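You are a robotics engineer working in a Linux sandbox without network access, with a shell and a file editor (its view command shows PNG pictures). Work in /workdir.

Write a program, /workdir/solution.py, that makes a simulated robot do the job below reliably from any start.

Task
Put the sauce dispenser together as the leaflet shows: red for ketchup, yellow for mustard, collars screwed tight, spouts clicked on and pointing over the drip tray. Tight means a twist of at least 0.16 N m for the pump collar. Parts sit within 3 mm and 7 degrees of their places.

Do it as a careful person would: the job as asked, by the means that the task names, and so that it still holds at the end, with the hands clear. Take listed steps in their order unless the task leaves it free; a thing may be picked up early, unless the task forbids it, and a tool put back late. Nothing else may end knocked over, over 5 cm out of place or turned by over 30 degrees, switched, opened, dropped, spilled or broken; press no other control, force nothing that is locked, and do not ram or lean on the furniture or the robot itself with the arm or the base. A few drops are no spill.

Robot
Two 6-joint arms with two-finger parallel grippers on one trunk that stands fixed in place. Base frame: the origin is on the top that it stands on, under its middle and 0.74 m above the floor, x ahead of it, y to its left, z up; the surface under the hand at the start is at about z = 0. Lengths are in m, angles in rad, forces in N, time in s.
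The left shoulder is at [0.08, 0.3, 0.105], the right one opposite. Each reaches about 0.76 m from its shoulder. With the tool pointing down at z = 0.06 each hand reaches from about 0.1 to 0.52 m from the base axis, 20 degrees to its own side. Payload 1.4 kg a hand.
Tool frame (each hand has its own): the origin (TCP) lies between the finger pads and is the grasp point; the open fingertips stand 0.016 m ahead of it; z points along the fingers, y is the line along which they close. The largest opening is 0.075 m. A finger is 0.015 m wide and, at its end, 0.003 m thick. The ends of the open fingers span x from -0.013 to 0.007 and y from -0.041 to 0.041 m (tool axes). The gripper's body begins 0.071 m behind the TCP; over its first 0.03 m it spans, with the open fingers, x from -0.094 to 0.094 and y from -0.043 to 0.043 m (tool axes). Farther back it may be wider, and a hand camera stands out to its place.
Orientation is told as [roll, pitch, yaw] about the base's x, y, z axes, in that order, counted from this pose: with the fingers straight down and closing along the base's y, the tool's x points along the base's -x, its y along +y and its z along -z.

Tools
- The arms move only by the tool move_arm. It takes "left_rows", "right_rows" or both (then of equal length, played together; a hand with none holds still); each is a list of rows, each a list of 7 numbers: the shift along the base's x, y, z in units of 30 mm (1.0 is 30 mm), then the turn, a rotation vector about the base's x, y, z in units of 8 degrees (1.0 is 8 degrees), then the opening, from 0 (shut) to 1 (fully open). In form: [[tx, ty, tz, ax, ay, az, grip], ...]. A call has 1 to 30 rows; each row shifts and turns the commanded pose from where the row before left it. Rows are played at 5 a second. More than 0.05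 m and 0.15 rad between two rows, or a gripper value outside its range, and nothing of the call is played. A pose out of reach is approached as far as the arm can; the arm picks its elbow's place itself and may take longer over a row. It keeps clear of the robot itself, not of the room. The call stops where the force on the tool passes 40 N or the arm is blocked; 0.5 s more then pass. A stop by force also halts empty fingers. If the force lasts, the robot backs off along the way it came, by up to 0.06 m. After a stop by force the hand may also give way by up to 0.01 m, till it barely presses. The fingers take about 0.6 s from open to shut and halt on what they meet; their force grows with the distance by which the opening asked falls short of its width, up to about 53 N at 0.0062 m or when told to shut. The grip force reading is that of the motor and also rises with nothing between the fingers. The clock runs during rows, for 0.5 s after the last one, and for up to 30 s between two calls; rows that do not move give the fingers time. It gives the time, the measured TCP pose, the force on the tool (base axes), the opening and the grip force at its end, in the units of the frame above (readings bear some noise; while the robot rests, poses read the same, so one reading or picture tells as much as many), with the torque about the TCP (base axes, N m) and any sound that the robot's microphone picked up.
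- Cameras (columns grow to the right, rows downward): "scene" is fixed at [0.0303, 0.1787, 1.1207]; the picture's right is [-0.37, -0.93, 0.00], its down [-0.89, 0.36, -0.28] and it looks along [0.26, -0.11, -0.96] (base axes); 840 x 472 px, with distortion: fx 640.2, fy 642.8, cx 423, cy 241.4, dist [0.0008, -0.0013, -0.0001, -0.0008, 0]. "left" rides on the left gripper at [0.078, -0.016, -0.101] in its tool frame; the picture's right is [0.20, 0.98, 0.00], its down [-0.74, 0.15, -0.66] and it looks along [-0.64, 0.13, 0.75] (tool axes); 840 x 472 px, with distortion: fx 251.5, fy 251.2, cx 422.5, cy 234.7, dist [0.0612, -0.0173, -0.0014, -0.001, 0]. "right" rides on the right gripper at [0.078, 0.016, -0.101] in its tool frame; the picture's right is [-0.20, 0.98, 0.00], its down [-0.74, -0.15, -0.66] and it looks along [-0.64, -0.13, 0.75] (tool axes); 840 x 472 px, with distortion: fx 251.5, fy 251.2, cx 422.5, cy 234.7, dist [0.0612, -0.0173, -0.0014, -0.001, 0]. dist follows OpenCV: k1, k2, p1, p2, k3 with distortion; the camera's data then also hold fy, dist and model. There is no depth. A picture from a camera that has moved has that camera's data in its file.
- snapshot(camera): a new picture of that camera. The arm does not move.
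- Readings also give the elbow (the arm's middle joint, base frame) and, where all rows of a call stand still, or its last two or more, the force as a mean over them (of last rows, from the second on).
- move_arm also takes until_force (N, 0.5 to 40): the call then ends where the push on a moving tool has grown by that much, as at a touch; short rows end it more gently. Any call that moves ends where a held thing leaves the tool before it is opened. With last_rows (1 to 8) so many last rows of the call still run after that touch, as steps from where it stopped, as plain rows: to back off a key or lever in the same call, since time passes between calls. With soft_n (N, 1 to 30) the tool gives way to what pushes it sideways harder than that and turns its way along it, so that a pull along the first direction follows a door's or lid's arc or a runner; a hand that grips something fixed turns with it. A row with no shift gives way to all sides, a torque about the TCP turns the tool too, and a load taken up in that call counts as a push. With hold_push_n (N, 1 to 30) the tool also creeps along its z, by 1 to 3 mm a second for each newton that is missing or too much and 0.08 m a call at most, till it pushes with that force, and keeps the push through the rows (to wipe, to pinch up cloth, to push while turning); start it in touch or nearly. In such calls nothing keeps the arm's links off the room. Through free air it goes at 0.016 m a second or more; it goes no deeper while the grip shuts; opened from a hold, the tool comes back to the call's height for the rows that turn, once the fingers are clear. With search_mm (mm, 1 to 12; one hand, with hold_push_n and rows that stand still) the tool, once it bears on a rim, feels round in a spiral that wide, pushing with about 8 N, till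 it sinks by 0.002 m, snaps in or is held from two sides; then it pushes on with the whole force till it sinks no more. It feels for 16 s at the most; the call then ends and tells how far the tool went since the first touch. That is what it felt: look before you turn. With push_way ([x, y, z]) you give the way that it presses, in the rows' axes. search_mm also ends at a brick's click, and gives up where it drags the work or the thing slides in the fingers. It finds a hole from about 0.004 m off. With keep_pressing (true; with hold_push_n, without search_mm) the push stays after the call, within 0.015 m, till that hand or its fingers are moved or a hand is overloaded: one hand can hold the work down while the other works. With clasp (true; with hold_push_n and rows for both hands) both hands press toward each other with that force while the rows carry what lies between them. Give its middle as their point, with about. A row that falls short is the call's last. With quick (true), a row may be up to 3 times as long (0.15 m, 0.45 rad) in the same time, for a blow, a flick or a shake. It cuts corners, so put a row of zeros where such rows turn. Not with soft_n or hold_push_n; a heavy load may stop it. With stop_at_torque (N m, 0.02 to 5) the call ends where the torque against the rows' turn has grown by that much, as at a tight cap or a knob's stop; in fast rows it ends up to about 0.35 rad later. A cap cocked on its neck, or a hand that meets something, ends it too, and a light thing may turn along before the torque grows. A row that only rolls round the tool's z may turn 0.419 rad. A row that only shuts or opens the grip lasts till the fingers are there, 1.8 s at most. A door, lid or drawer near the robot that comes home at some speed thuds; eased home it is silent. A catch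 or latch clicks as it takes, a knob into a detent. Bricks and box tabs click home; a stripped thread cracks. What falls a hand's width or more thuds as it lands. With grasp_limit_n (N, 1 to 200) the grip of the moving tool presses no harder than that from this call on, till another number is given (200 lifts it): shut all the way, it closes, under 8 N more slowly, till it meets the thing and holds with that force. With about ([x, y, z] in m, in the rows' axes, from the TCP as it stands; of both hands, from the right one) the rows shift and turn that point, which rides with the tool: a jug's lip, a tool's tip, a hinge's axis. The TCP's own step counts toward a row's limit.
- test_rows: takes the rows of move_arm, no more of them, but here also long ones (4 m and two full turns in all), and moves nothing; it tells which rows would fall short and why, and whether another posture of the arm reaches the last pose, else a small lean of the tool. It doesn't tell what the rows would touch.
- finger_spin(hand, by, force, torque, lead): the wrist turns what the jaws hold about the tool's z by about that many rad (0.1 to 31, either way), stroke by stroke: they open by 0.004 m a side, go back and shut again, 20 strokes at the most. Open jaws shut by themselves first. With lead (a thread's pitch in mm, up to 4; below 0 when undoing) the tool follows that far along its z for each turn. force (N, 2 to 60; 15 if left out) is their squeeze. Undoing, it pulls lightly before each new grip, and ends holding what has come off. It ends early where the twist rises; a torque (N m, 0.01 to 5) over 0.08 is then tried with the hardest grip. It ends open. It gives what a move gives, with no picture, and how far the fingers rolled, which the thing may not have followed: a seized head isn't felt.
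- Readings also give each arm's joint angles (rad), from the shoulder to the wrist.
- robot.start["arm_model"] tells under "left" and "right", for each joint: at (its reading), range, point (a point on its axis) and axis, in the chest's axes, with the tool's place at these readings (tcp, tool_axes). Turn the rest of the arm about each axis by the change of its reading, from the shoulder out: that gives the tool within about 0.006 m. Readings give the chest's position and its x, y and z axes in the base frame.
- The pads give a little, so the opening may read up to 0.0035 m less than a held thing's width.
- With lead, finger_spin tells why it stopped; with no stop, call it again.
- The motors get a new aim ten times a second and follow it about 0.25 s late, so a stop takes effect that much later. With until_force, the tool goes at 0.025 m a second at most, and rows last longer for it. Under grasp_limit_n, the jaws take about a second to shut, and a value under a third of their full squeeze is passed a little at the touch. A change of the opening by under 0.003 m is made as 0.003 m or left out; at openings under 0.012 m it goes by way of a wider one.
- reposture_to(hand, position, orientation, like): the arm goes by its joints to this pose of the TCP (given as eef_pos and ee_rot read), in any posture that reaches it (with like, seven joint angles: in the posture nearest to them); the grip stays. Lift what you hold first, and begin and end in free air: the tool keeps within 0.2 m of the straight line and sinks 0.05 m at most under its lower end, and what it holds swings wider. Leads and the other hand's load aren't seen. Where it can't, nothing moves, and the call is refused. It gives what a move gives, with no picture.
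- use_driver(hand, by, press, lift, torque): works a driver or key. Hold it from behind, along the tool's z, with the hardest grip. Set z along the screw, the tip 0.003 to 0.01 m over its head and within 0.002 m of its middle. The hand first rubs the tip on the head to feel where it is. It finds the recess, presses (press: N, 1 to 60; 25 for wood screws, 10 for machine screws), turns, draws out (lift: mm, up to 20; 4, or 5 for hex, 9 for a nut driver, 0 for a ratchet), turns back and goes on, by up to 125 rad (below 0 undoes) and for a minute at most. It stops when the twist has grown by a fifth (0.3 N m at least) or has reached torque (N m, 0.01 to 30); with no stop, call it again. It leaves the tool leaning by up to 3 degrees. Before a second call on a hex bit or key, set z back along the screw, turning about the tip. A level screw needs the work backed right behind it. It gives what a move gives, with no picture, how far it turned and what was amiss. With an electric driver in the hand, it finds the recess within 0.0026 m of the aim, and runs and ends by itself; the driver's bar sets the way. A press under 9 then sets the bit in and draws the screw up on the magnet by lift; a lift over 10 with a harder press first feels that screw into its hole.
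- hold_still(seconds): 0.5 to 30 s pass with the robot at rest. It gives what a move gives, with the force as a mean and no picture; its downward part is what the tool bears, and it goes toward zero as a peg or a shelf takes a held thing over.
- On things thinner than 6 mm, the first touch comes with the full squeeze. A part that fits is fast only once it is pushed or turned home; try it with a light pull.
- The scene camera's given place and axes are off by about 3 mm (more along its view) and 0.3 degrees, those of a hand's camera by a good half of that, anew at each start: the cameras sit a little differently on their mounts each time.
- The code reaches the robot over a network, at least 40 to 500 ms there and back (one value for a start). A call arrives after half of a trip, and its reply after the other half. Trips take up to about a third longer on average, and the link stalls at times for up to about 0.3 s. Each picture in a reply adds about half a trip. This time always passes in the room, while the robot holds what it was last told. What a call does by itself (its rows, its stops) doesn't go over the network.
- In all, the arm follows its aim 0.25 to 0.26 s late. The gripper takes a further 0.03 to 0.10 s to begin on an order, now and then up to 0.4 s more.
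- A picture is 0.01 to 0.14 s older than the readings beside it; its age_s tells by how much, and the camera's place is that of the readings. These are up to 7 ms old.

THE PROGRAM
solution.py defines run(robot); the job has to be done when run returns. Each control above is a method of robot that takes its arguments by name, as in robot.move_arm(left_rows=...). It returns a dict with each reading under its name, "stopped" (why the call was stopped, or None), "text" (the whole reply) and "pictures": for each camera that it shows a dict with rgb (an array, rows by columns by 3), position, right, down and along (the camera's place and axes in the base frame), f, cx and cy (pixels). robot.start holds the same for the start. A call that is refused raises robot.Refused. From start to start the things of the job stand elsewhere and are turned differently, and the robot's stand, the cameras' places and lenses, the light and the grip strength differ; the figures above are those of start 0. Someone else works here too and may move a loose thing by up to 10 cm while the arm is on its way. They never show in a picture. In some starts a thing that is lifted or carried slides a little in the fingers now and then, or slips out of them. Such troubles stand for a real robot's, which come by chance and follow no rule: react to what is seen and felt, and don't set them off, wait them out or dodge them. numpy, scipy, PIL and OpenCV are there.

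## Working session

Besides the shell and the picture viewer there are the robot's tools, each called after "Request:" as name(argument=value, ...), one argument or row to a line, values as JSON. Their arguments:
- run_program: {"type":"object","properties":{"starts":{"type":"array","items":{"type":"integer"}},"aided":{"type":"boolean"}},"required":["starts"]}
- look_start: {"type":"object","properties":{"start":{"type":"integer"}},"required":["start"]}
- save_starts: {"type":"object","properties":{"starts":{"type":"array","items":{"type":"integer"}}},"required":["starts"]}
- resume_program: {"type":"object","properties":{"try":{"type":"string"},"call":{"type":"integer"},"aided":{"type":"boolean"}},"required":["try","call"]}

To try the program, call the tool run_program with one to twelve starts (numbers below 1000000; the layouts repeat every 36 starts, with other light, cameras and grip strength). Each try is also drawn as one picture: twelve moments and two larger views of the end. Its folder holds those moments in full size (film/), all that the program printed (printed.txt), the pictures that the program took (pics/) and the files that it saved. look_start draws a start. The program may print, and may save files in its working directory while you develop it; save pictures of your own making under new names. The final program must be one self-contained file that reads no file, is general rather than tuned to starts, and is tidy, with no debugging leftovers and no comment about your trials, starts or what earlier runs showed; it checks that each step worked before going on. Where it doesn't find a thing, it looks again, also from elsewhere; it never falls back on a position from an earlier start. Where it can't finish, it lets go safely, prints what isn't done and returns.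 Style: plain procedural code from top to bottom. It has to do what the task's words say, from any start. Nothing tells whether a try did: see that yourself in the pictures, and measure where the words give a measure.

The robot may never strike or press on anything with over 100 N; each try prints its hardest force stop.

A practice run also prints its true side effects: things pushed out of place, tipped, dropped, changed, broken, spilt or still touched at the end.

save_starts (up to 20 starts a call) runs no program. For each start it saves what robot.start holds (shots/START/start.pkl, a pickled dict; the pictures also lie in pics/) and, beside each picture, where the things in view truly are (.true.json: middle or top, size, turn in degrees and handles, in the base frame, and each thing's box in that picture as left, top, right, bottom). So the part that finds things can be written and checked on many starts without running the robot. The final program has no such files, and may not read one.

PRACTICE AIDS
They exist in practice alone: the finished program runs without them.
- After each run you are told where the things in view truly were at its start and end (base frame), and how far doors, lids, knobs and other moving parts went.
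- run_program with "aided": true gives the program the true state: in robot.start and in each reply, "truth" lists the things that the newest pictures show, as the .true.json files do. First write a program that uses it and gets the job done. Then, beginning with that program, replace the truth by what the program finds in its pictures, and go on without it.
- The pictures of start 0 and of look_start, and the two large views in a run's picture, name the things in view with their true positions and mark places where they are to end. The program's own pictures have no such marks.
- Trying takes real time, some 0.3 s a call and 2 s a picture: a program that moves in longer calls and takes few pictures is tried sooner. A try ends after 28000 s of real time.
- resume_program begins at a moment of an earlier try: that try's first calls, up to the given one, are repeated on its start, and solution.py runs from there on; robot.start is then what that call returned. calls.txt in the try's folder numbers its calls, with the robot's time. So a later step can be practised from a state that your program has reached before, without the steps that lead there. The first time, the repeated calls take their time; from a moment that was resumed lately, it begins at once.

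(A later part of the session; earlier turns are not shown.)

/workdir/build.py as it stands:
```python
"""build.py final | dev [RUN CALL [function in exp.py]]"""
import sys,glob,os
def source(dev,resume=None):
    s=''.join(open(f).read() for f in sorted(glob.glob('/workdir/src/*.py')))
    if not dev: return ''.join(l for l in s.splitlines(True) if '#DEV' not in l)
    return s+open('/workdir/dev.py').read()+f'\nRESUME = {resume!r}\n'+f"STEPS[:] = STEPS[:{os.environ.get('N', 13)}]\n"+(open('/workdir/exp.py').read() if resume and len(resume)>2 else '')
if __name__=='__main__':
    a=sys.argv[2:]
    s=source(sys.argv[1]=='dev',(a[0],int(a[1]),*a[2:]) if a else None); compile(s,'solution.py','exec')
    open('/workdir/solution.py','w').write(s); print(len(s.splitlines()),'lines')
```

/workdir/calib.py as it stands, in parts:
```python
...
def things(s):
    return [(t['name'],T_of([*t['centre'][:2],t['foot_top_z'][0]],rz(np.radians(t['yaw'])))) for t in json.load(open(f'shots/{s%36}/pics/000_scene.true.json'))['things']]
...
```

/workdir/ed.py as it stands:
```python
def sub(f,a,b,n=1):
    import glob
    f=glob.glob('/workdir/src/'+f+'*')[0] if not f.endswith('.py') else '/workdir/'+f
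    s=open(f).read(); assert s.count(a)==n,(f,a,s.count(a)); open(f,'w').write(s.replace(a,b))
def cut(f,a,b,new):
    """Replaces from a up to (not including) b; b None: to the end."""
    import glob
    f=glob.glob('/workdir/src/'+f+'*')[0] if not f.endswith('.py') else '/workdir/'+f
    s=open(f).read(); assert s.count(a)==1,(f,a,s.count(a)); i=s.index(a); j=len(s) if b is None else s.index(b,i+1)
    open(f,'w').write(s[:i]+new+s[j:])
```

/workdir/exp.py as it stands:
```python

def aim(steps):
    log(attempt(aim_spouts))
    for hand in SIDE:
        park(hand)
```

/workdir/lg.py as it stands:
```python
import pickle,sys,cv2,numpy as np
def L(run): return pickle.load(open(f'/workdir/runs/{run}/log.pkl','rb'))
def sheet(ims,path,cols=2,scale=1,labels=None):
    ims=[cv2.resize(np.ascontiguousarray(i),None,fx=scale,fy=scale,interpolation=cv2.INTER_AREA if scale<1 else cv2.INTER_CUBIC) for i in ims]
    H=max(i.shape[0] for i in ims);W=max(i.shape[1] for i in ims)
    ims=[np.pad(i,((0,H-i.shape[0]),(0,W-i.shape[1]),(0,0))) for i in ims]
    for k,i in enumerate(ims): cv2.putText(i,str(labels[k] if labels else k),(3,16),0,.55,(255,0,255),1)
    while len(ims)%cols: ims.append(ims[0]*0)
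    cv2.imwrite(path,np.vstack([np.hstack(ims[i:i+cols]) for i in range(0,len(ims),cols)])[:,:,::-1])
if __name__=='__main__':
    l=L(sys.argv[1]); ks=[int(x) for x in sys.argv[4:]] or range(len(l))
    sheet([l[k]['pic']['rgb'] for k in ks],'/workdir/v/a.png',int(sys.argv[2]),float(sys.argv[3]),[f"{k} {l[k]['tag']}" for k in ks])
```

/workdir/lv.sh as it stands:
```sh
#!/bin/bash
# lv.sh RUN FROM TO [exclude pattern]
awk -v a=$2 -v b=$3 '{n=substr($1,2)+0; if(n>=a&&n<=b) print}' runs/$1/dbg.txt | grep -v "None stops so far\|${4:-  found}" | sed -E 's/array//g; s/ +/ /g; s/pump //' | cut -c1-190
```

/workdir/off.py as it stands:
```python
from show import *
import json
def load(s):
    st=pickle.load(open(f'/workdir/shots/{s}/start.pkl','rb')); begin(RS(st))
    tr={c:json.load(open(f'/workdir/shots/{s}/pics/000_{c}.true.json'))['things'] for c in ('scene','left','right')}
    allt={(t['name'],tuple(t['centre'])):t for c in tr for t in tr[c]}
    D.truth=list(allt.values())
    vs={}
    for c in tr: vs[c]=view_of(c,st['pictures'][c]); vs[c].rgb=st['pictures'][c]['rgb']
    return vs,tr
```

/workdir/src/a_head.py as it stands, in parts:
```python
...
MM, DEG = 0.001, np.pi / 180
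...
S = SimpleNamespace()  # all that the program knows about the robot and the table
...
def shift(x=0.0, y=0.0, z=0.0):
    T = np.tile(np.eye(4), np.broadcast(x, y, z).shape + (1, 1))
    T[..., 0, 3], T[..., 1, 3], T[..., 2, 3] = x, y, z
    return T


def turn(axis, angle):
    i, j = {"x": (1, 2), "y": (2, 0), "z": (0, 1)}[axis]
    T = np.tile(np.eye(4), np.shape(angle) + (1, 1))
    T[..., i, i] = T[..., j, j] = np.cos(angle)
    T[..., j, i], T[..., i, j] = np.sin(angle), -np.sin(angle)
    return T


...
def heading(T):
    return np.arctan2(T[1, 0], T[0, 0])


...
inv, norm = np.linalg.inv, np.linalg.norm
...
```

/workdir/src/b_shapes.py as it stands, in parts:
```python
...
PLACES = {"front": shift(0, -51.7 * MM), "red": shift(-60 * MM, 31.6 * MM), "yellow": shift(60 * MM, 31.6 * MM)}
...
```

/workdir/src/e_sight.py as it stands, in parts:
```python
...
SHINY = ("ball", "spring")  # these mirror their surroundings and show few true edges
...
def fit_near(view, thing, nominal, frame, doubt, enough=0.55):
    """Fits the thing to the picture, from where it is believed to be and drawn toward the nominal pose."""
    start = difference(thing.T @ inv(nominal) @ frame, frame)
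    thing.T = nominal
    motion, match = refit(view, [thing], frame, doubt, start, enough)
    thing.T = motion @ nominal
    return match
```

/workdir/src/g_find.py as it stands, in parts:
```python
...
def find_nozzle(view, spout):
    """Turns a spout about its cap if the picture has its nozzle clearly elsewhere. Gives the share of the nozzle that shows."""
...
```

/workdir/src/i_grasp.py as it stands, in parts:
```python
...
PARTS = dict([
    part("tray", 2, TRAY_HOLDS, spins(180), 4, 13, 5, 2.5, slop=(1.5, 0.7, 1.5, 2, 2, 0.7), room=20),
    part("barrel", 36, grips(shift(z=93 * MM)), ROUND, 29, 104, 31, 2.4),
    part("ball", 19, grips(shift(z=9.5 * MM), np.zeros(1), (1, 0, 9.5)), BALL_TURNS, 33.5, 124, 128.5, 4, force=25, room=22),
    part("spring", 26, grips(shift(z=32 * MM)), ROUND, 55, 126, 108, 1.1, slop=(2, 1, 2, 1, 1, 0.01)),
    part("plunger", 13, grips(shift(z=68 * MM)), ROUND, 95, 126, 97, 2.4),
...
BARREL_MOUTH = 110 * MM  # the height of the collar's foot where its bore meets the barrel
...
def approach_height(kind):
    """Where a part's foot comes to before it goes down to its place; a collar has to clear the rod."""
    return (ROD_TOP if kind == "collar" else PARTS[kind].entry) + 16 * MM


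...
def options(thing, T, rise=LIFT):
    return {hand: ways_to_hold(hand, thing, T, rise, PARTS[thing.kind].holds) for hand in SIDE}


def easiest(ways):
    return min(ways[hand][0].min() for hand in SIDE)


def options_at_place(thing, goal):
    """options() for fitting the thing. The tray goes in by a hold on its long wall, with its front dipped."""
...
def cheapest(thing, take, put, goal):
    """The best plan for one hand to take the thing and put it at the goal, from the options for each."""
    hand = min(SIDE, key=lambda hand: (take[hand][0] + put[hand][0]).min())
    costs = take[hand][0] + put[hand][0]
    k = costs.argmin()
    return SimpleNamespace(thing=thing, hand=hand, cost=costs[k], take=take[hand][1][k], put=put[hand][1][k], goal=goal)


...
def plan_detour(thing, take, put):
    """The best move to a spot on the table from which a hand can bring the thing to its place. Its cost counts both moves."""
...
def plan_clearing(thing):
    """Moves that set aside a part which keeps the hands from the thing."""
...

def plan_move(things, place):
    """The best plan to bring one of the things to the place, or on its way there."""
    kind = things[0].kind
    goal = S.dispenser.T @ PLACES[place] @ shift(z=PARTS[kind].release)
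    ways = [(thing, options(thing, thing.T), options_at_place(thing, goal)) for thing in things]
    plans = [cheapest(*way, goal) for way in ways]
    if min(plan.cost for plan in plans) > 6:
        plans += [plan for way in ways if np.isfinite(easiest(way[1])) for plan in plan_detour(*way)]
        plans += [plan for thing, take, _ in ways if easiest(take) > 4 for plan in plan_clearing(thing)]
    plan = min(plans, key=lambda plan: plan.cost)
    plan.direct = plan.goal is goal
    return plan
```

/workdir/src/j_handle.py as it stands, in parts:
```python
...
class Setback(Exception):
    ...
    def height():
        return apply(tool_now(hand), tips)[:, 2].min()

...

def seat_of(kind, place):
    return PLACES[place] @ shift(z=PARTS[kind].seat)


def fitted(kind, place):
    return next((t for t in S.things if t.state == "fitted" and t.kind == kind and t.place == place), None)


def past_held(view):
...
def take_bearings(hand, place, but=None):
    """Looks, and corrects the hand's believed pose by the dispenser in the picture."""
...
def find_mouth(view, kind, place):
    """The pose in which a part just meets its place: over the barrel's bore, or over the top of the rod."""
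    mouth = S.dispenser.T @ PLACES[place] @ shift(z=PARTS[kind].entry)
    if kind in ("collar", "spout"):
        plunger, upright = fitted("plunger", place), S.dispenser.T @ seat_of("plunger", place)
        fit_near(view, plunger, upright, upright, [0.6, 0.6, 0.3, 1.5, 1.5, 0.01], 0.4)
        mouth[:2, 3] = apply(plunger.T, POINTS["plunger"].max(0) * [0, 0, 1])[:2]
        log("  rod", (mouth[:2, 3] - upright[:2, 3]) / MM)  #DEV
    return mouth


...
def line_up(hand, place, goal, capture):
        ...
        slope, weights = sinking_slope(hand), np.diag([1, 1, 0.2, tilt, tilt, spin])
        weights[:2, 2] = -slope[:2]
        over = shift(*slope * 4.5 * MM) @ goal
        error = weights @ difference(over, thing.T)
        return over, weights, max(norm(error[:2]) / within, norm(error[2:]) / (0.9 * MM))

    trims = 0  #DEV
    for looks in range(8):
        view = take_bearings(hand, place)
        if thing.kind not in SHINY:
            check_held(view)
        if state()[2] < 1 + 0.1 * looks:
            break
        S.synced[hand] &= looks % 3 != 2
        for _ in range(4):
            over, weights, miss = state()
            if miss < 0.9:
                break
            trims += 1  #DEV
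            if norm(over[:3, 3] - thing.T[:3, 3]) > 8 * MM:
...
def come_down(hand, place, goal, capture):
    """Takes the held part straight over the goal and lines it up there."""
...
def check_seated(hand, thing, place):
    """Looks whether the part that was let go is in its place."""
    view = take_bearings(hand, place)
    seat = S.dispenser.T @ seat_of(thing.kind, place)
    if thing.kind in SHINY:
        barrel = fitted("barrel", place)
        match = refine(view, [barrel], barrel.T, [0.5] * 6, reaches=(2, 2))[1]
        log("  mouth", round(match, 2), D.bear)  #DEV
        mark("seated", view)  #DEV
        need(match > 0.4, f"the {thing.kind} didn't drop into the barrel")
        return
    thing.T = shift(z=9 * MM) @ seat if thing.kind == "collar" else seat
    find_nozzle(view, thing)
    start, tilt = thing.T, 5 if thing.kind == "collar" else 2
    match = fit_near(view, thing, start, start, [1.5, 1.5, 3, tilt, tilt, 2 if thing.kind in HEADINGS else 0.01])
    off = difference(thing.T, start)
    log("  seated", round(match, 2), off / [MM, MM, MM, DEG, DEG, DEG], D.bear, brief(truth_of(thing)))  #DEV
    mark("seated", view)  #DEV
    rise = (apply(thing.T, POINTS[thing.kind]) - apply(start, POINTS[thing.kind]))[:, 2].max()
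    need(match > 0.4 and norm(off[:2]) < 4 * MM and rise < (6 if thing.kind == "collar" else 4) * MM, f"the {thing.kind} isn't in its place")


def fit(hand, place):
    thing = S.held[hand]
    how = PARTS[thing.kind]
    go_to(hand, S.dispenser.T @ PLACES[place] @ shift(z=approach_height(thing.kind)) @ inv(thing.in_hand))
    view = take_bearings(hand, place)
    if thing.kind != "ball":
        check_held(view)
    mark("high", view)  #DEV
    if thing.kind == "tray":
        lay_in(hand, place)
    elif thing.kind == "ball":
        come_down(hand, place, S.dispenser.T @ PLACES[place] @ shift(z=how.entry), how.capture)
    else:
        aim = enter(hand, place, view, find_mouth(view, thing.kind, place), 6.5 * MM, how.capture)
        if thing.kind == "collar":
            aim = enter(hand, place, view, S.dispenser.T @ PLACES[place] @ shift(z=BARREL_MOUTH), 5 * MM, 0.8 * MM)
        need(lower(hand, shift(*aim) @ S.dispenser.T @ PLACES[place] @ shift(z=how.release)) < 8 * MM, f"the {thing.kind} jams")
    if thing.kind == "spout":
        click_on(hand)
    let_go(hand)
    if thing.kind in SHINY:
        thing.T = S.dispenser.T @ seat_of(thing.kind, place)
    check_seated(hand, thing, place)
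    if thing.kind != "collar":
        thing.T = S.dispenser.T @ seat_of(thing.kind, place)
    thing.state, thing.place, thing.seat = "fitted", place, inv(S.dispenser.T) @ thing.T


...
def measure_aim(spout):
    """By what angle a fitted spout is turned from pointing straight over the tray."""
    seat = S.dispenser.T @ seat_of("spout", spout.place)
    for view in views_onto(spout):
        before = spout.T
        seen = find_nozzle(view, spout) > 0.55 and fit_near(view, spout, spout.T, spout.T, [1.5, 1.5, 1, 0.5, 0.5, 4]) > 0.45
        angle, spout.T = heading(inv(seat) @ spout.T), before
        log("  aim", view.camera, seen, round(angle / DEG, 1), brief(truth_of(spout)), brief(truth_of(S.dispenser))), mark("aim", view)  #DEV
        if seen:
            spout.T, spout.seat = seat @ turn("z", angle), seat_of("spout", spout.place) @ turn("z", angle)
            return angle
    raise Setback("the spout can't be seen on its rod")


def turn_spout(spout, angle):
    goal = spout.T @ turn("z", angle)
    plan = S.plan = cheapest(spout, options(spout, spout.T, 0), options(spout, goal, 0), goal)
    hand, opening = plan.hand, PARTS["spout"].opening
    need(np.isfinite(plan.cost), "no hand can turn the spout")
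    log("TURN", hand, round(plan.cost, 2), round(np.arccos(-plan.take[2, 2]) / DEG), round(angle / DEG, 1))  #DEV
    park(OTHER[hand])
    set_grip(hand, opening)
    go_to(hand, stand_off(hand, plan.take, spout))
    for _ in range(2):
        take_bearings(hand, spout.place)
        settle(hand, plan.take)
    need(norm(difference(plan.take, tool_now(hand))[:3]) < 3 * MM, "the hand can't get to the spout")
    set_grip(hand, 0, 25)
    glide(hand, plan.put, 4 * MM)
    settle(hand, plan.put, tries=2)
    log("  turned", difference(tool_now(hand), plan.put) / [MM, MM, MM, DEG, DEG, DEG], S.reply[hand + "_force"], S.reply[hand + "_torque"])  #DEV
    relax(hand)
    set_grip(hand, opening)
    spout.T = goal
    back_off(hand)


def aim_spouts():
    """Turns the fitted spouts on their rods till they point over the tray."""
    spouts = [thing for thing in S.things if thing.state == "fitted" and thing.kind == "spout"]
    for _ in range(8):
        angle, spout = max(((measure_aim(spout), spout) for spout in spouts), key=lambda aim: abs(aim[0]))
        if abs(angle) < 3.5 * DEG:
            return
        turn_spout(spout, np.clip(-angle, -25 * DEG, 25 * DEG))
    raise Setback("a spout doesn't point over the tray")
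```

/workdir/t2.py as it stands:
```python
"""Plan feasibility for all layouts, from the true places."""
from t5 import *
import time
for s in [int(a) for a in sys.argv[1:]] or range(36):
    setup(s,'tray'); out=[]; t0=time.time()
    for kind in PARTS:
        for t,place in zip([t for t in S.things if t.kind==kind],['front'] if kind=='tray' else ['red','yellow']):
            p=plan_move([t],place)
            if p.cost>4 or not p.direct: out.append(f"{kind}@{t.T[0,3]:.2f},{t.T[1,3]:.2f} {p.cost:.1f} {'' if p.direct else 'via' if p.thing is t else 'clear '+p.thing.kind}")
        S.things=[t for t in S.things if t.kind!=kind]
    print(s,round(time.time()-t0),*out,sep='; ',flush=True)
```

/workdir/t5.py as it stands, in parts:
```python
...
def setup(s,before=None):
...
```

View /workdir/v/a.png

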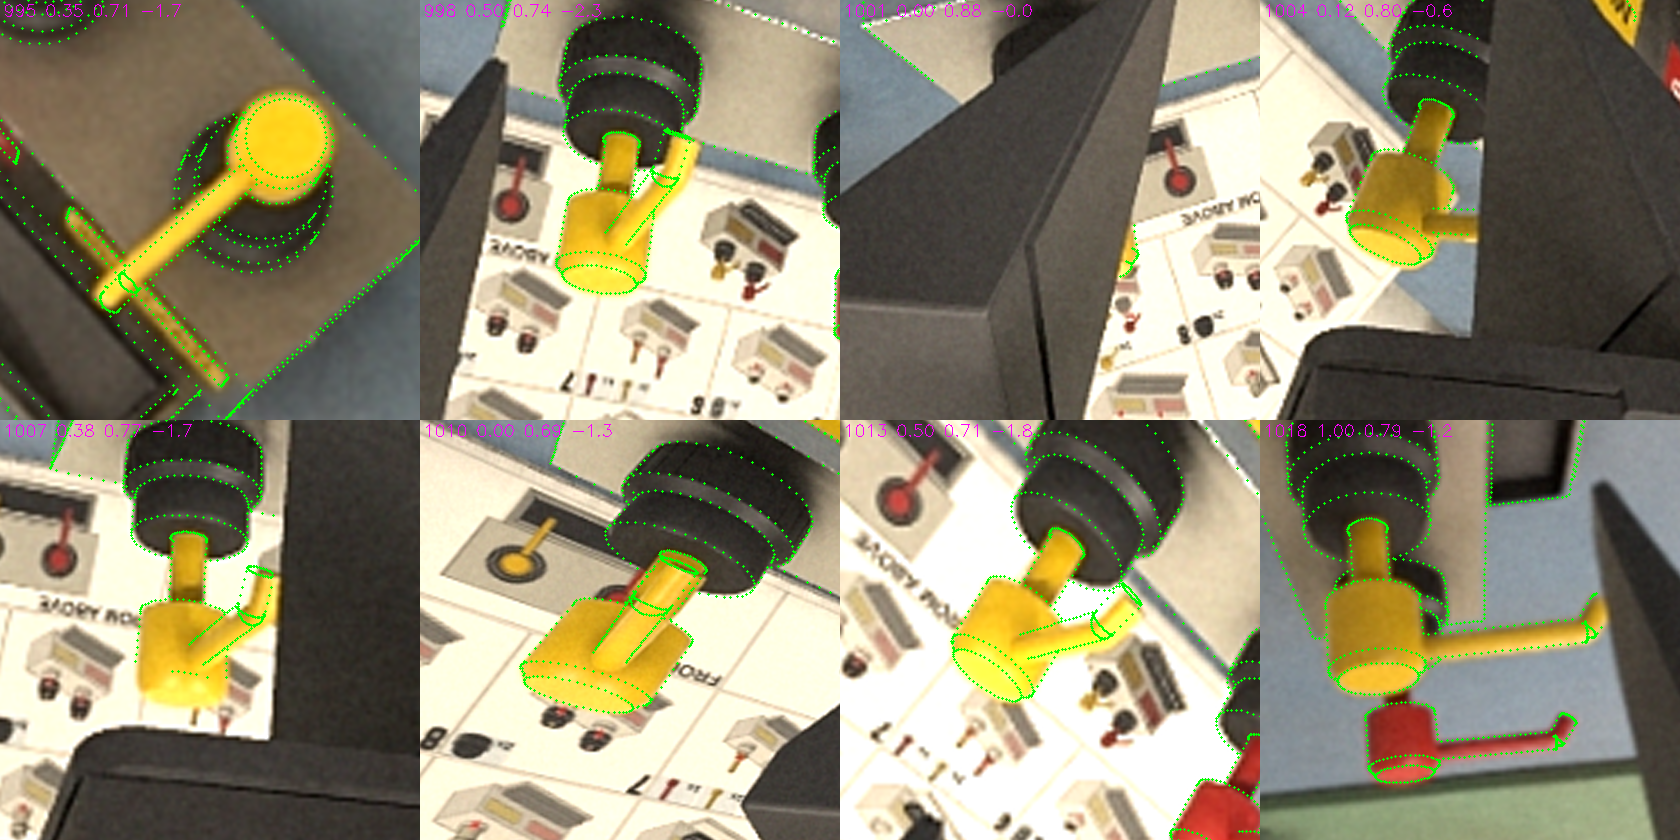

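```bash
cd /workdir; cat > e.py <<'E'
from ed import *
sub('j',"find_nozzle(view, spout) > 0.55 and fit_near(view, spout, spout.T, spout.T, [1.5, 1.5, 1, 0.5, 0.5, 4]) > 0.45",
 "find_nozzle(view, spout) > 0.3 and fit_near(view, spout, spout.T, spout.T, [1.5, 1.5, 1, 0.5, 0.5, 4]) > 0.55")
cut('i','def plan_move(things, place):',None,'''def plan_toward(things, goal):
    """The best plan to bring one of the things to the goal, or on its way there."""
    ways = [(thing, options(thing, thing.T), options_at_place(thing, goal)) for thing in things]
    plans = [cheapest(*way, goal) for way in ways]
    if min(plan.cost for plan in plans) > 6:
        plans += [plan for way in ways if np.isfinite(easiest(way[1])) for plan in plan_detour(*way)]
        plans += [plan for thing, take, _ in ways if easiest(take) > 4 for plan in plan_clearing(thing)]
    plan = min(plans, key=lambda plan: plan.cost)
    plan.direct = plan.goal is goal
    return plan


def plan_move(things, place):
    """plan_toward() the place. If no hand can put a spout on straight, it goes on turned aside, to be aimed later."""
    kind, plans = things[0].kind, []
    for aside in (0, -15, 15, -30, 30, -50, 50) if kind == "spout" else (0,):
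        if all(plan.cost > 15 for plan in plans):
            plans.append(plan_toward(things, S.dispenser.T @ PLACES[place] @ shift(z=PARTS[kind].release) @ turn("z", aside * DEG)))
            plans[-1].aside = turn("z", aside * DEG)
    return min(plans, key=lambda plan: plan.cost)
''')
sub('j','''def seat_of(kind, place):
    return PLACES[place] @ shift(z=PARTS[kind].seat)
''','''def seat_of(kind, place):
    return PLACES[place] @ shift(z=PARTS[kind].seat)


def over_place(place, height):
    """The pose of the part that is being fitted, with its foot at that height."""
    return S.dispenser.T @ PLACES[place] @ shift(z=height) @ S.plan.aside
''')
sub('j',"    mouth = S.dispenser.T @ PLACES[place] @ shift(z=PARTS[kind].entry)\n","    mouth = over_place(place, PARTS[kind].entry)\n")
sub('j','''    view = take_bearings(hand, place)
    seat = S.dispenser.T @ seat_of(thing.kind, place)
    if thing.kind in SHINY:
''','''    view = take_bearings(hand, place)
    if thing.kind in SHINY:
''')
sub('j','''    thing.T = shift(z=9 * MM) @ seat if thing.kind == "collar" else seat
''','''    thing.T = over_place(place, PARTS[thing.kind].seat + 9 * MM * (thing.kind == "collar"))
''')
sub('j',"S.dispenser.T @ PLACES[place] @ shift(z=approach_height(thing.kind)) @ inv(thing.in_hand))","over_place(place, approach_height(thing.kind)) @ inv(thing.in_hand))")
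sub('j',"come_down(hand, place, S.dispenser.T @ PLACES[place] @ shift(z=how.entry), how.capture)","come_down(hand, place, over_place(place, how.entry), how.capture)")
sub('j',"S.dispenser.T @ PLACES[place] @ shift(z=BARREL_MOUTH)","over_place(place, BARREL_MOUTH)")
sub('j',"shift(*aim) @ S.dispenser.T @ PLACES[place] @ shift(z=how.release))","shift(*aim) @ over_place(place, how.release))")
sub('j',"        thing.T = S.dispenser.T @ seat_of(thing.kind, place)\n","        thing.T = over_place(place, how.seat)\n",2)
sub('j','''    goal = spout.T @ turn("z", angle)
    plan = S.plan = cheapest(spout, options(spout, spout.T, 0), options(spout, goal, 0), goal)
    hand, opening = plan.hand, PARTS["spout"].opening
''','''    """Turns a fitted spout by the angle, or as far as a hand can in one hold."""
    take, plans = options(spout, spout.T, 0), []
    for most in (30, 20, 12, 6):
        goal = spout.T @ turn("z", np.clip(angle, -most * DEG, most * DEG))
        plans.append(cheapest(spout, take, options(spout, goal, 0), goal))
        plans[-1].cost += 10 * max(abs(angle) - most * DEG, 0)
    plan = S.plan = min(plans, key=lambda plan: plan.cost)
    hand, opening = plan.hand, PARTS["spout"].opening
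''')
sub('j',"    spout.T = goal\n","    spout.T = plan.goal\n")
sub('j',"np.clip(-angle, -25 * DEG, 25 * DEG)","-angle")
sub('j',"round(angle / DEG, 1))  #DEV\n    park","round(angle / DEG, 1), round(heading(inv(spout.T) @ plan.goal) / DEG))  #DEV\n    park")
E
python3 e.py; python3 t2.py 7; cat > t3.py <<'E'
from t5 import *
setup(7,'spout'); t=[t for t in S.things if t.kind=='spout'][0]
p=plan_move([t],'red'); print(p.cost,p.direct,p.hand,heading(p.aside)/DEG)
t.T=S.dispenser.T@seat_of('spout','red')@p.aside; t.state='fitted'
for a in (-50,-40,-30,-20,-15,-10,-5,0):
    T=S.dispenser.T@seat_of('spout','red')@turn('z',a*DEG); take=options(t,T,0)
    print(a,[(lambda p:(p.hand[0],round(float(p.cost),1)))(cheapest(t,take,options(t,T@turn('z',m*DEG),0),None)) for m in (6,12,20,30)])
E
python3 t3.py
```

```text
7; 20; tray@0.78,0.31 8.8 clear barrel; spout@0.46,0.48 3.6 via
3.6090380197690246 False left -14.999999999999998
-50 [('l', 1.0), ('l', 1.0), ('l', 1.1), ('l', 1.2)]
-40 [('l', 1.0), ('l', 1.1), ('l', 1.2), ('l', 1.6)]
-30 [('l', 1.2), ('l', 1.3), ('l', 1.6), ('r', 2.9)]
-20 [('l', 1.5), ('l', 1.8), ('r', 2.8), ('r', 2.9)]
-15 [('l', 1.9), ('l', 2.3), ('r', 2.8), ('r', 3.0)]
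-10 [('l', 2.4), ('r', 2.8), ('r', 2.8), ('r', 2.9)]
-5 [('r', 2.8), ('r', 2.8), ('r', 2.8), ('r', 3.0)]
0 [('r', 2.8), ('r', 2.8), ('r', 2.8), ('r', 2.9)]
```

```bash
cd /workdir; python3 build.py dev
```

```text
2450 lines
```

Request:
run_program(
  starts=[3,7,16,18,19,20,22,23],
  aided=true,
)

```text
start 3: the program ran to its end; ended at 1518 s after 1114 calls; force stops 0; side effects: none; picture: runs/026_start3/film.png
truly, at the start (base frame, m): sauce dispenser middle [0.468, 0.114, 0.052], turned 135.0 degrees; drip tray middle [0.696, 0.244, 0.011], turned -137.0 degrees; pump barrel middle [0.61, 0.36, 0.049], turned 60.0 degrees; valve ball middle [0.276, -0.041, 0.01], turned 154.0 degrees; pump spring middle [0.376, 0.408, 0.02], turned 8.0 degrees; pump plunger middle [0.583, -0.019, 0.04], turned 33.0 degrees; pump barrel middle [0.242, 0.033, 0.049], turned 67.0 degrees; valve ball middle [0.441, -0.086, 0.01], turned -147.0 degrees; pump spring middle [0.367, 0.293, 0.02], turned -178.0 degrees; pump plunger middle [0.781, 0.179, 0.04], turned 106.0 degrees; pump collar middle [0.719, 0.394, 0.02], turned -127.0 degrees; pump spout middle [0.527, 0.309, 0.015], turned 69.0 degrees; pump collar middle [0.172, -0.11, 0.02], turned 6.0 degrees; pump spout middle [0.306, -0.327, 0.015], turned -79.0 degrees; ball rest middle [0.297, -0.17, 0.007], turned -135.0 degrees; yellow mustard refill middle [0.233, -0.587, 0.13], turned -130.0 degrees
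truly, at the end (base frame, m): sauce dispenser middle [0.468, 0.114, 0.052], turned 135.0 degrees; drip tray middle [0.505, 0.15, 0.015], turned -46.0 degrees; pump plunger middle [0.488, 0.049, 0.135], turned 3.0 degrees; pump plunger middle [0.404, 0.134, 0.135], turned 66.0 degrees; pump collar middle [0.403, 0.134, 0.112], turned 157.0 degrees; pump spout middle [0.514, 0.073, 0.178], turned 132.0 degrees; pump collar middle [0.488, 0.049, 0.112], turned 55.0 degrees; pump spout middle [0.43, 0.158, 0.178], turned 132.0 degrees; yellow mustard refill middle [0.233, -0.587, 0.13], turned -130.0 degrees; ball rest middle [0.297, -0.17, 0.007], turned -135.0 degrees
Setback: the fingers missed the ball
Setback: the hand can't get to the plunger
Setback: the hand can't get to the collar
The dispenser is put together.

start 7: the program ran to its end; ended at 1308 s after 899 calls; force stops 0; side effects: none; picture: runs/026_start7/film.png
truly, at the start (base frame, m): sauce dispenser middle [0.333, 0.298, 0.052], turned 9.0 degrees; drip tray middle [0.779, 0.31, 0.011], turned -37.0 degrees; pump barrel middle [0.614, 0.352, 0.049], turned -150.0 degrees; valve ball middle [0.272, -0.183, 0.01], turned -46.0 degrees; pump spring middle [0.46, 0.172, 0.02], turned -87.0 degrees; pump plunger middle [0.554, 0.076, 0.04], turned -136.0 degrees; pump barrel middle [0.232, -0.246, 0.049], turned -28.0 degrees; valve ball middle [0.438, -0.054, 0.01], turned -57.0 degrees; pump spring middle [0.267, 0.066, 0.02], turned -13.0 degrees; pump plunger middle [0.559, 0.191, 0.04], turned 92.0 degrees; pump collar middle [0.631, 0.502, 0.02], turned 103.0 degrees; pump spout middle [0.437, 0.512, 0.015], turned -148.0 degrees; pump collar middle [0.469, 0.017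, 0.02], turned 129.0 degrees; pump spout middle [0.149, -0.038, 0.015], turned -39.0 degrees; ball rest middle [0.297, -0.099, 0.007], turned -135.0 degrees; yellow mustard refill middle [0.233, -0.516, 0.13], turned -130.0 degrees
truly, at the end (base frame, m): sauce dispenser middle [0.333, 0.298, 0.052], turned 9.0 degrees; drip tray middle [0.35, 0.249, 0.019], turned 9.0 degrees; pump plunger middle [0.269, 0.321, 0.135], turned -101.0 degrees; pump plunger middle [0.386, 0.339, 0.135], turned 108.0 degrees; pump collar middle [0.387, 0.339, 0.112], turned 105.0 degrees; pump spout middle [0.62, 0.612, 0.015], turned -164.0 degrees; pump collar middle [0.269, 0.32, 0.112], turned -177.0 degrees; pump spout middle [0.149, -0.038, 0.015], turned -39.0 degrees; yellow mustard refill middle [0.233, -0.516, 0.13], turned -130.0 degrees; ball rest middle [0.297, -0.099, 0.007], turned -135.0 degrees
Setback: the hand can't get to the barrel
Setback: the hand can't get to the barrel
Setback: the spout slipped out of the fingers
Setback: no hand can reach the spout
Setback: no hand can reach the spout
Setback: no hand can reach the spout
Setback: no hand can reach the spout
Setback: no hand can reach the spout
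Setback: no hand can reach the spout
Setback: no hand can reach the spout
Not done: spout (red), spout (yellow)

start 16: the program ran to its end; ended at 1799 s after 1128 calls; force stops 0; side effects: none; picture: runs/026_start16/film.png
truly, at the start (base frame, m): sauce dispenser middle [0.376, 0.042, 0.052], turned -89.0 degrees; drip tray middle [0.645, 0.323, 0.011], turned -165.0 degrees; pump barrel middle [0.177, 0.091, 0.049], turned -10.0 degrees; valve ball middle [0.534, 0.08, 0.01], turned -78.0 degrees; pump spring middle [0.428, -0.152, 0.02], turned -8.0 degrees; pump plunger middle [0.475, -0.357, 0.04], turned 74.0 degrees; pump barrel middle [0.408, -0.244, 0.049], turned 0.0 degrees; valve ball middle [0.564, -0.208, 0.01], turned -180.0 degrees; pump spring middle [0.505, -0.001, 0.02], turned -80.0 degrees; pump plunger middle [0.35, 0.249, 0.04], turned -152.0 degrees; pump collar middle [0.401, 0.382, 0.02], turned -167.0 degrees; pump spout middle [0.271, 0.281, 0.015], turned 23.0 degrees; pump collar middle [0.191, -0.029, 0.02], turned -10.0 degrees; pump spout middle [0.269, -0.246, 0.015], turned 4.0 degrees; ball rest middle [0.48, -0.26, 0.007], turned -90.0 degrees; leaflet middle [0.707, -0.02, 0.133], turned -95.0 degrees
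truly, at the end (base frame, m): sauce dispenser middle [0.376, 0.042, 0.052], turned -89.0 degrees; drip tray middle [0.324, 0.039, 0.015], turned 90.0 degrees; pump plunger middle [0.406, 0.102, 0.135], turned 129.0 degrees; pump plunger middle [0.409, -0.018, 0.135], turned 176.0 degrees; pump collar middle [0.409, -0.018, 0.112], turned 146.0 degrees; pump spout middle [0.371, 0.101, 0.178], turned -89.0 degrees; pump collar middle [0.407, 0.102, 0.112], turned 15.0 degrees; pump spout middle [0.374, -0.018, 0.178], turned -89.0 degrees
Setback: the ball is no longer where it was
The dispenser is put together.

start 18: the program ran to its end; ended at 2244 s after 1423 calls; force stops 0; side effects: none; picture: runs/026_start18/film.png
truly, at the start (base frame, m): sauce dispenser middle [0.369, 0.126, 0.052], turned -89.0 degrees; drip tray middle [0.497, 0.544, 0.011], turned 98.0 degrees; pump barrel middle [0.571, 0.216, 0.049], turned -44.0 degrees; valve ball middle [0.387, -0.06, 0.01], turned -150.0 degrees; pump spring middle [0.328, -0.037, 0.02], turned -28.0 degrees; pump plunger middle [0.388, -0.222, 0.04], turned 161.0 degrees; pump barrel middle [0.531, 0.063, 0.049], turned 60.0 degrees; valve ball middle [0.567, -0.139, 0.01], turned -17.0 degrees; pump spring middle [0.232, 0.106, 0.02], turned -91.0 degrees; pump plunger middle [0.393, 0.355, 0.04], turned -130.0 degrees; pump collar middle [0.281, 0.568, 0.02], turned 51.0 degrees; pump spout middle [0.242, 0.314, 0.015], turned 132.0 degrees; pump collar middle [0.484, -0.313, 0.02], turned -109.0 degrees; pump spout middle [0.274, -0.094, 0.015], turned -1.0 degrees; ball rest middle [0.48, -0.16, 0.007], turned -90.0 degrees; yellow mustard refill middle [0.73, -0.5, 0.13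], turned -85.0 degrees
truly, at the end (base frame, m): sauce dispenser middle [0.369, 0.126, 0.052], turned -89.0 degrees; drip tray middle [0.318, 0.124, 0.015], turned 91.0 degrees; pump plunger middle [0.399, 0.186, 0.135], turned -157.0 degrees; pump plunger middle [0.402, 0.067, 0.135], turned -173.0 degrees; pump collar middle [0.399, 0.186, 0.112], turned -13.0 degrees; pump spout middle [0.364, 0.185, 0.178], turned -89.0 degrees; pump collar middle [0.402, 0.066, 0.112], turned -62.0 degrees; pump spout middle [0.367, 0.066, 0.178], turned -89.0 degrees
Setback: the tray won't go into its recess
Setback: the tray can't be lined up
Setback: the tray slipped out of the fingers
Setback: the spring doesn't sit in the fingers as it should
Setback: the spring is no longer where it was
The dispenser is put together.

start 19: the program ran to its end; ended at 1474 s after 1023 calls; force stops 0; side effects: none; picture: runs/026_start19/film.png
truly, at the start (base frame, m): sauce dispenser middle [0.355, 0.102, 0.052], turned -92.0 degrees; drip tray middle [0.481, 0.336, 0.011], turned 107.0 degrees; pump barrel middle [0.527, 0.074, 0.049], turned 79.0 degrees; valve ball middle [0.247, -0.056, 0.01], turned 123.0 degrees; pump spring middle [0.331, 0.574, 0.02], turned -19.0 degrees; pump plunger middle [0.193, 0.112, 0.04], turned 77.0 degrees; pump barrel middle [0.402, -0.099, 0.049], turned 31.0 degrees; valve ball middle [0.486, -0.286, 0.01], turned -150.0 degrees; pump spring middle [0.227, 0.189, 0.02], turned -178.0 degrees; pump plunger middle [0.23, 0.254, 0.04], turned 92.0 degrees; pump collar middle [0.371, 0.311, 0.02], turned 64.0 degrees; pump spout middle [0.182, 0.397, 0.015], turned -25.0 degrees; pump collar middle [0.348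, -0.214, 0.02], turned 136.0 degrees; pump spout middle [0.608, -0.187, 0.015], turned 55.0 degrees; ball rest middle [0.48, -0.16, 0.007], turned -90.0 degrees; leaflet middle [0.702, 0.122, 0.133], turned -84.0 degrees
truly, at the end (base frame, m): sauce dispenser middle [0.355, 0.102, 0.052], turned -92.0 degrees; drip tray middle [0.303, 0.103, 0.015], turned 88.0 degrees; pump plunger middle [0.388, 0.161, 0.135], turned 90.0 degrees; pump plunger middle [0.384, 0.041, 0.135], turned 30.0 degrees; pump collar middle [0.389, 0.161, 0.112], turned 50.0 degrees; pump spout middle [0.351, 0.162, 0.176], turned -93.0 degrees; pump collar middle [0.384, 0.041, 0.112], turned 158.0 degrees; pump spout middle [0.349, 0.042, 0.178], turned -92.0 degrees
The dispenser is put together.

start 20: the program ran to its end; ended at 1067 s after 572 calls; force stops 0; side effects: none; picture: runs/026_start20/film.png
truly, at the start (base frame, m): sauce dispenser middle [0.375, 0.164, 0.052], turned -89.0 degrees; drip tray middle [0.206, 0.326, 0.011], turned -63.0 degrees; pump barrel middle [0.277, 0.545, 0.049], turned -167.0 degrees; valve ball middle [0.486, -0.112, 0.024], turned 86.0 degrees; pump spring middle [0.303, 0.349, 0.02], turned -92.0 degrees; pump plunger middle [0.552, -0.067, 0.04], turned 111.0 degrees; pump barrel middle [0.47, -0.244, 0.049], turned -100.0 degrees; valve ball middle [0.543, -0.257, 0.01], turned 0.0 degrees; pump spring middle [0.577, 0.104, 0.02], turned 88.0 degrees; pump plunger middle [0.506, 0.255, 0.04], turned 19.0 degrees; pump collar middle [0.53, 0.176, 0.02], turned -54.0 degrees; pump spout middle [0.206, 0.136, 0.015], turned -63.0 degrees; pump collar middle [0.284, -0.176, 0.02], turned 177.0 degrees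; pump spout middle [0.217, -0.032, 0.015], turned -4.0 degrees; ball rest middle [0.453, -0.081, 0.007], turned -69.0 degrees; leaflet middle [0.721, 0.143, 0.133], turned -89.0 degrees
truly, at the end (base frame, m): sauce dispenser middle [0.375, 0.164, 0.052], turned -89.0 degrees; drip tray middle [0.323, 0.162, 0.015], turned 91.0 degrees; pump barrel middle [0.277, 0.545, 0.049], turned -167.0 degrees; valve ball middle [0.486, -0.112, 0.024], turned 86.0 degrees; pump spring middle [0.303, 0.349, 0.02], turned -92.0 degrees; pump plunger middle [0.552, -0.067, 0.04], turned 111.0 degrees; pump barrel middle [0.47, -0.244, 0.049], turned -100.0 degrees; valve ball middle [0.543, -0.257, 0.01], turned 0.0 degrees; pump spring middle [0.577, 0.104, 0.02], turned 88.0 degrees; pump plunger middle [0.506, 0.255, 0.04], turned 19.0 degrees; pump collar middle [0.53, 0.176, 0.02], turned -54.0 degrees; pump spout middle [0.206, 0.136, 0.015], turned -63.0 degrees; pump collar middle [0.284, -0.176, 0.02], turned 177.0 degrees; pump spout middle [0.217, -0.032, 0.015], turned -4.0 degrees
Setback: the tray isn't in its place
Setback: the tray is no longer where it was
Setback: the tray is nowhere to be seen
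Setback: the tray is no longer where it was
Setback: the tray is nowhere to be seen
Setback: the tray is nowhere to be seen
Setback: the tray is nowhere to be seen
Setback: the tray is nowhere to be seen
Not done: tray (front), barrel (red), barrel (yellow), ball (red), ball (yellow), spring (red), spring (yellow), plunger (red), plunger (yellow), collar (red), collar (yellow), spout (red), spout (yellow)

start 22: the program ran to its end; ended at 1297 s after 877 calls; force stops 0; side effects: none; picture: runs/026_start22/film.png
truly, at the start (base frame, m): sauce dispenser middle [0.269, -0.067, 0.052], turned 159.0 degrees; drip tray middle [0.627, 0.194, 0.011], turned 5.0 degrees; pump barrel middle [0.453, -0.196, 0.049], turned 94.0 degrees; valve ball middle [0.556, -0.053, 0.01], turned 133.0 degrees; pump spring middle [0.261, 0.086, 0.02], turned 66.0 degrees; pump plunger middle [0.584, -0.357, 0.04], turned -97.0 degrees; pump barrel middle [0.483, -0.046, 0.049], turned 125.0 degrees; valve ball middle [0.505, -0.433, 0.01], turned 76.0 degrees; pump spring middle [0.31, -0.389, 0.02], turned -109.0 degrees; pump plunger middle [0.398, 0.395, 0.04], turned 15.0 degrees; pump collar middle [0.459, 0.057, 0.02], turned -10.0 degrees; pump spout middle [0.434, 0.251, 0.015], turned -94.0 degrees; pump collar middle [0.331, -0.248, 0.02], turned -66.0 degrees; pump spout middle [0.239, -0.275, 0.015], turned 5.0 degrees; ball rest middle [0.48, -0.36, 0.007], turned -90.0 degrees; leaflet middle [0.721, -0.083, 0.133], turned -90.0 degrees
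truly, at the end (base frame, m): sauce dispenser middle [0.269, -0.067, 0.052], turned 159.0 degrees; drip tray middle [0.288, -0.018, 0.015], turned -21.0 degrees; pump plunger middle [0.313, -0.118, 0.135], turned -40.0 degrees; pump plunger middle [0.202, -0.074, 0.135], turned -77.0 degrees; pump collar middle [0.201, -0.075, 0.112], turned 13.0 degrees; pump spout middle [0.326, -0.086, 0.178], turned 158.0 degrees; pump collar middle [0.313, -0.118, 0.112], turned -71.0 degrees; pump spout middle [0.216, -0.039, 0.176], turned 159.0 degrees
The dispenser is put together.

start 23: the program ran to its end; ended at 1773 s after 916 calls; force stops 0; side effects: none; picture: runs/026_start23/film.png
truly, at the start (base frame, m): sauce dispenser middle [0.278, -0.028, 0.052], turned 169.0 degrees; drip tray middle [0.532, 0.303, 0.011], turned -105.0 degrees; pump barrel middle [0.488, -0.039, 0.049], turned 77.0 degrees; valve ball middle [0.576, -0.289, 0.01], turned -35.0 degrees; pump spring middle [0.121, 0.174, 0.02], turned -154.0 degrees; pump plunger middle [0.377, -0.327, 0.04], turned 56.0 degrees; pump barrel middle [0.25, -0.183, 0.049], turned 18.0 degrees; valve ball middle [0.48, -0.431, 0.01], turned 176.0 degrees; pump spring middle [0.57, -0.382, 0.02], turned 3.0 degrees; pump plunger middle [0.545, -0.132, 0.04], turned 55.0 degrees; pump collar middle [0.413, 0.35, 0.02], turned -1.0 degrees; pump spout middle [0.406, 0.25, 0.015], turned 154.0 degrees; pump collar middle [0.357, -0.41, 0.02], turned 15.0 degrees; pump spout middle [0.196, -0.263, 0.015], turned -109.0 degrees; ball rest middle [0.48, -0.36, 0.007], turned -90.0 degrees; leaflet middle [0.7, -0.033, 0.133], turned -91.0 degrees
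truly, at the end (base frame, m): sauce dispenser middle [0.278, -0.028, 0.052], turned 169.0 degrees; drip tray middle [0.286, 0.025, 0.015], turned 170.0 degrees; pump barrel middle [0.214, -0.048, 0.078], turned 90.0 degrees; valve ball middle [0.576, -0.289, 0.01], turned -35.0 degrees; pump spring middle [0.121, 0.174, 0.02], turned -154.0 degrees; pump plunger middle [0.377, -0.327, 0.04], turned 56.0 degrees; pump barrel middle [0.332, -0.069, 0.078], turned 44.0 degrees; pump spring middle [0.57, -0.382, 0.02], turned 3.0 degrees; pump plunger middle [0.545, -0.132, 0.04], turned 55.0 degrees; pump collar middle [0.413, 0.35, 0.02], turned -1.0 degrees; pump spout middle [0.406, 0.25, 0.015], turned 154.0 degrees; pump collar middle [0.357, -0.41, 0.02], turned 15.0 degrees; pump spout middle [0.196, -0.263, 0.015], turned -109.0 degrees; ball rest middle [0.48, -0.36, 0.007], turned -90.0 degrees
Setback: the ball is no longer where it was
Setback: the ball is nowhere to be seen
Setback: the ball is nowhere to be seen
Setback: the ball is nowhere to be seen
Setback: the ball is nowhere to be seen
Setback: the ball is nowhere to be seen
Setback: the ball is nowhere to be seen
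Setback: the ball is nowhere to be seen
Setback: the ball is nowhere to be seen
Not done: ball (yellow), spring (red), spring (yellow), plunger (red), plunger (yellow), collar (red), collar (yellow), spout (red), spout (yellow)
```

```bash
cd /workdir; ./lv.sh 026_start20 70 260 "  found\|  slid " | head -30; python3 show.py 026_start20 | cut -c1-600
```

```text
[70 140s] calibration [0.8 0.83 0.84 0.81 0.87 0.84 0. 0.87 0.81 0.82 0.82 0.78 0.81 0.82 0.81 0.82 0.77 0.74 0.78]
[70 140s] {'left': (([ 0.26, 0.18, -0.35, 2.33, -0.95, -0.21]), ([ 6.9, -0.3, -2.6, -0.9, 0. , 0.9])), 'right': (([-0.28, 0.31, 0.36, -4.49, 0.89, 2.14]), ([-20.3, 2.4, 6.2, 2.6, -0.4, 1.5])
[70 140s] MAP [] missing []
[71 140s] PICK tray left 2.06 tilt 3 3 at [0.204 0.326] to [0.323 0.164 0.005] 
[75 162s] loose tray 0.23 0.72 [-1.43 1.431 0. ] err [-3.4 1.4 1.3 -0.9]
[78 165s] loose tray 0.25 0.64 [-0.519 -2.019 -0. ] err [-3.9 -0.6 1.3 -0. ]
[84 172s] miss [ 0.618 -0.296 0.62 ]
[87 174s] lifted 2.2 held 0.56 0.63 [ 0.607 -0.65 0.103 0.01 0.769 0.237] err [-3.2 -0.4 1.8 0.7]
[90 183s] refit dispenser [0.29 0.73 0.77 0.55 0.46 0.56 0.55 0.49 0.72]
[93 186s] slid? 0.55 0.7 [ 0.367 0.047 -0.525 0.334 -0.676 -0.364]
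[97 189s] lined 1 3 1.0 bear 0.69 [-0.851 -3.007 -1.158 -0.24 -0.044 -0.028] held 0.90 0.93 [-0.004 -0.099 0.278 -0.274 0.666 0. ] rel (([-0.8, 3.1, 1.5]), 1)
[103 195s] touch [41.9, 39.5, 39.1, 38.4] [-34.565 -31.612 12.183] (([-1.7, 3.1, 1.8]), 1) ('drip tray', [0.317, 0.168, 0.022], 91.0, 1, [0.01, 0.034])
[123 228s] touch [33.8, 32.6] [-28.017 -25.702 6.249] (([-1.8, 2.2, 1.1]), 1) ('drip tray', [0.323, 0.162, 0.016], 91.0, 1, [0.004, 0.028])
[126 231s] seated 0.94 [-0.878 1.542 0.496 -2.365 -0.215 0.195] bear 0.67 [-1.52 -3.79 -1.967 -0.331 -0.021 -0.137] ('drip tray', [0.323, 0.162, 0.015], 91.0, 0, [0.004, 0.026])
[126 231s] SETBACK the tray isn't in its place
[127 231s] PICK tray left 2.49 tilt 20 18 at [0.322 0.165] to [0.323 0.164 0.005] 
[130 236s] loose tray 0.05 0.41 [-3.25 -0.284 -0. ] err [-4.6 3.6 1.7 5.3]
[130 236s] SETBACK the tray is no longer where it was
[210 385s] SETBACK the tray is nowhere to be seen
[250 452s] PICK tray left 7.09 tilt 36 36 at [0.204 0.892] to [ 0.32 -0.28 0. ] 
[256 466s] loose tray 0.26 0.12 [1.066 1.699 0. ] err [-117.5 731.8 -2.7 -89.9]
[256 466s] SETBACK the tray is no longer where it was
9:scene 14:scene 0:survey 9:survey 14:survey 17:survey 20:survey 23:survey 28:survey 31:survey 34:survey 39:survey 42:survey 45:survey 48:survey 51:survey 56:survey 59:survey 62:survey 65:survey 68:survey 75:loose 78:loose 87:held 90:high 97:hover 103:slid 123:slid 126:seated 130:loose 136:scene 141:scene 144:again 147:again 150:again 155:around 160:around 165:around 170:around 175:around 180:around 185:around 190:around 195:around 200:around 205:around 210:around 216:scene 221:scene 226:again 229:again 232:again 235:around 240:around 245:around 250:around 256:loose 262:scene 267:scene 270:aga
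```

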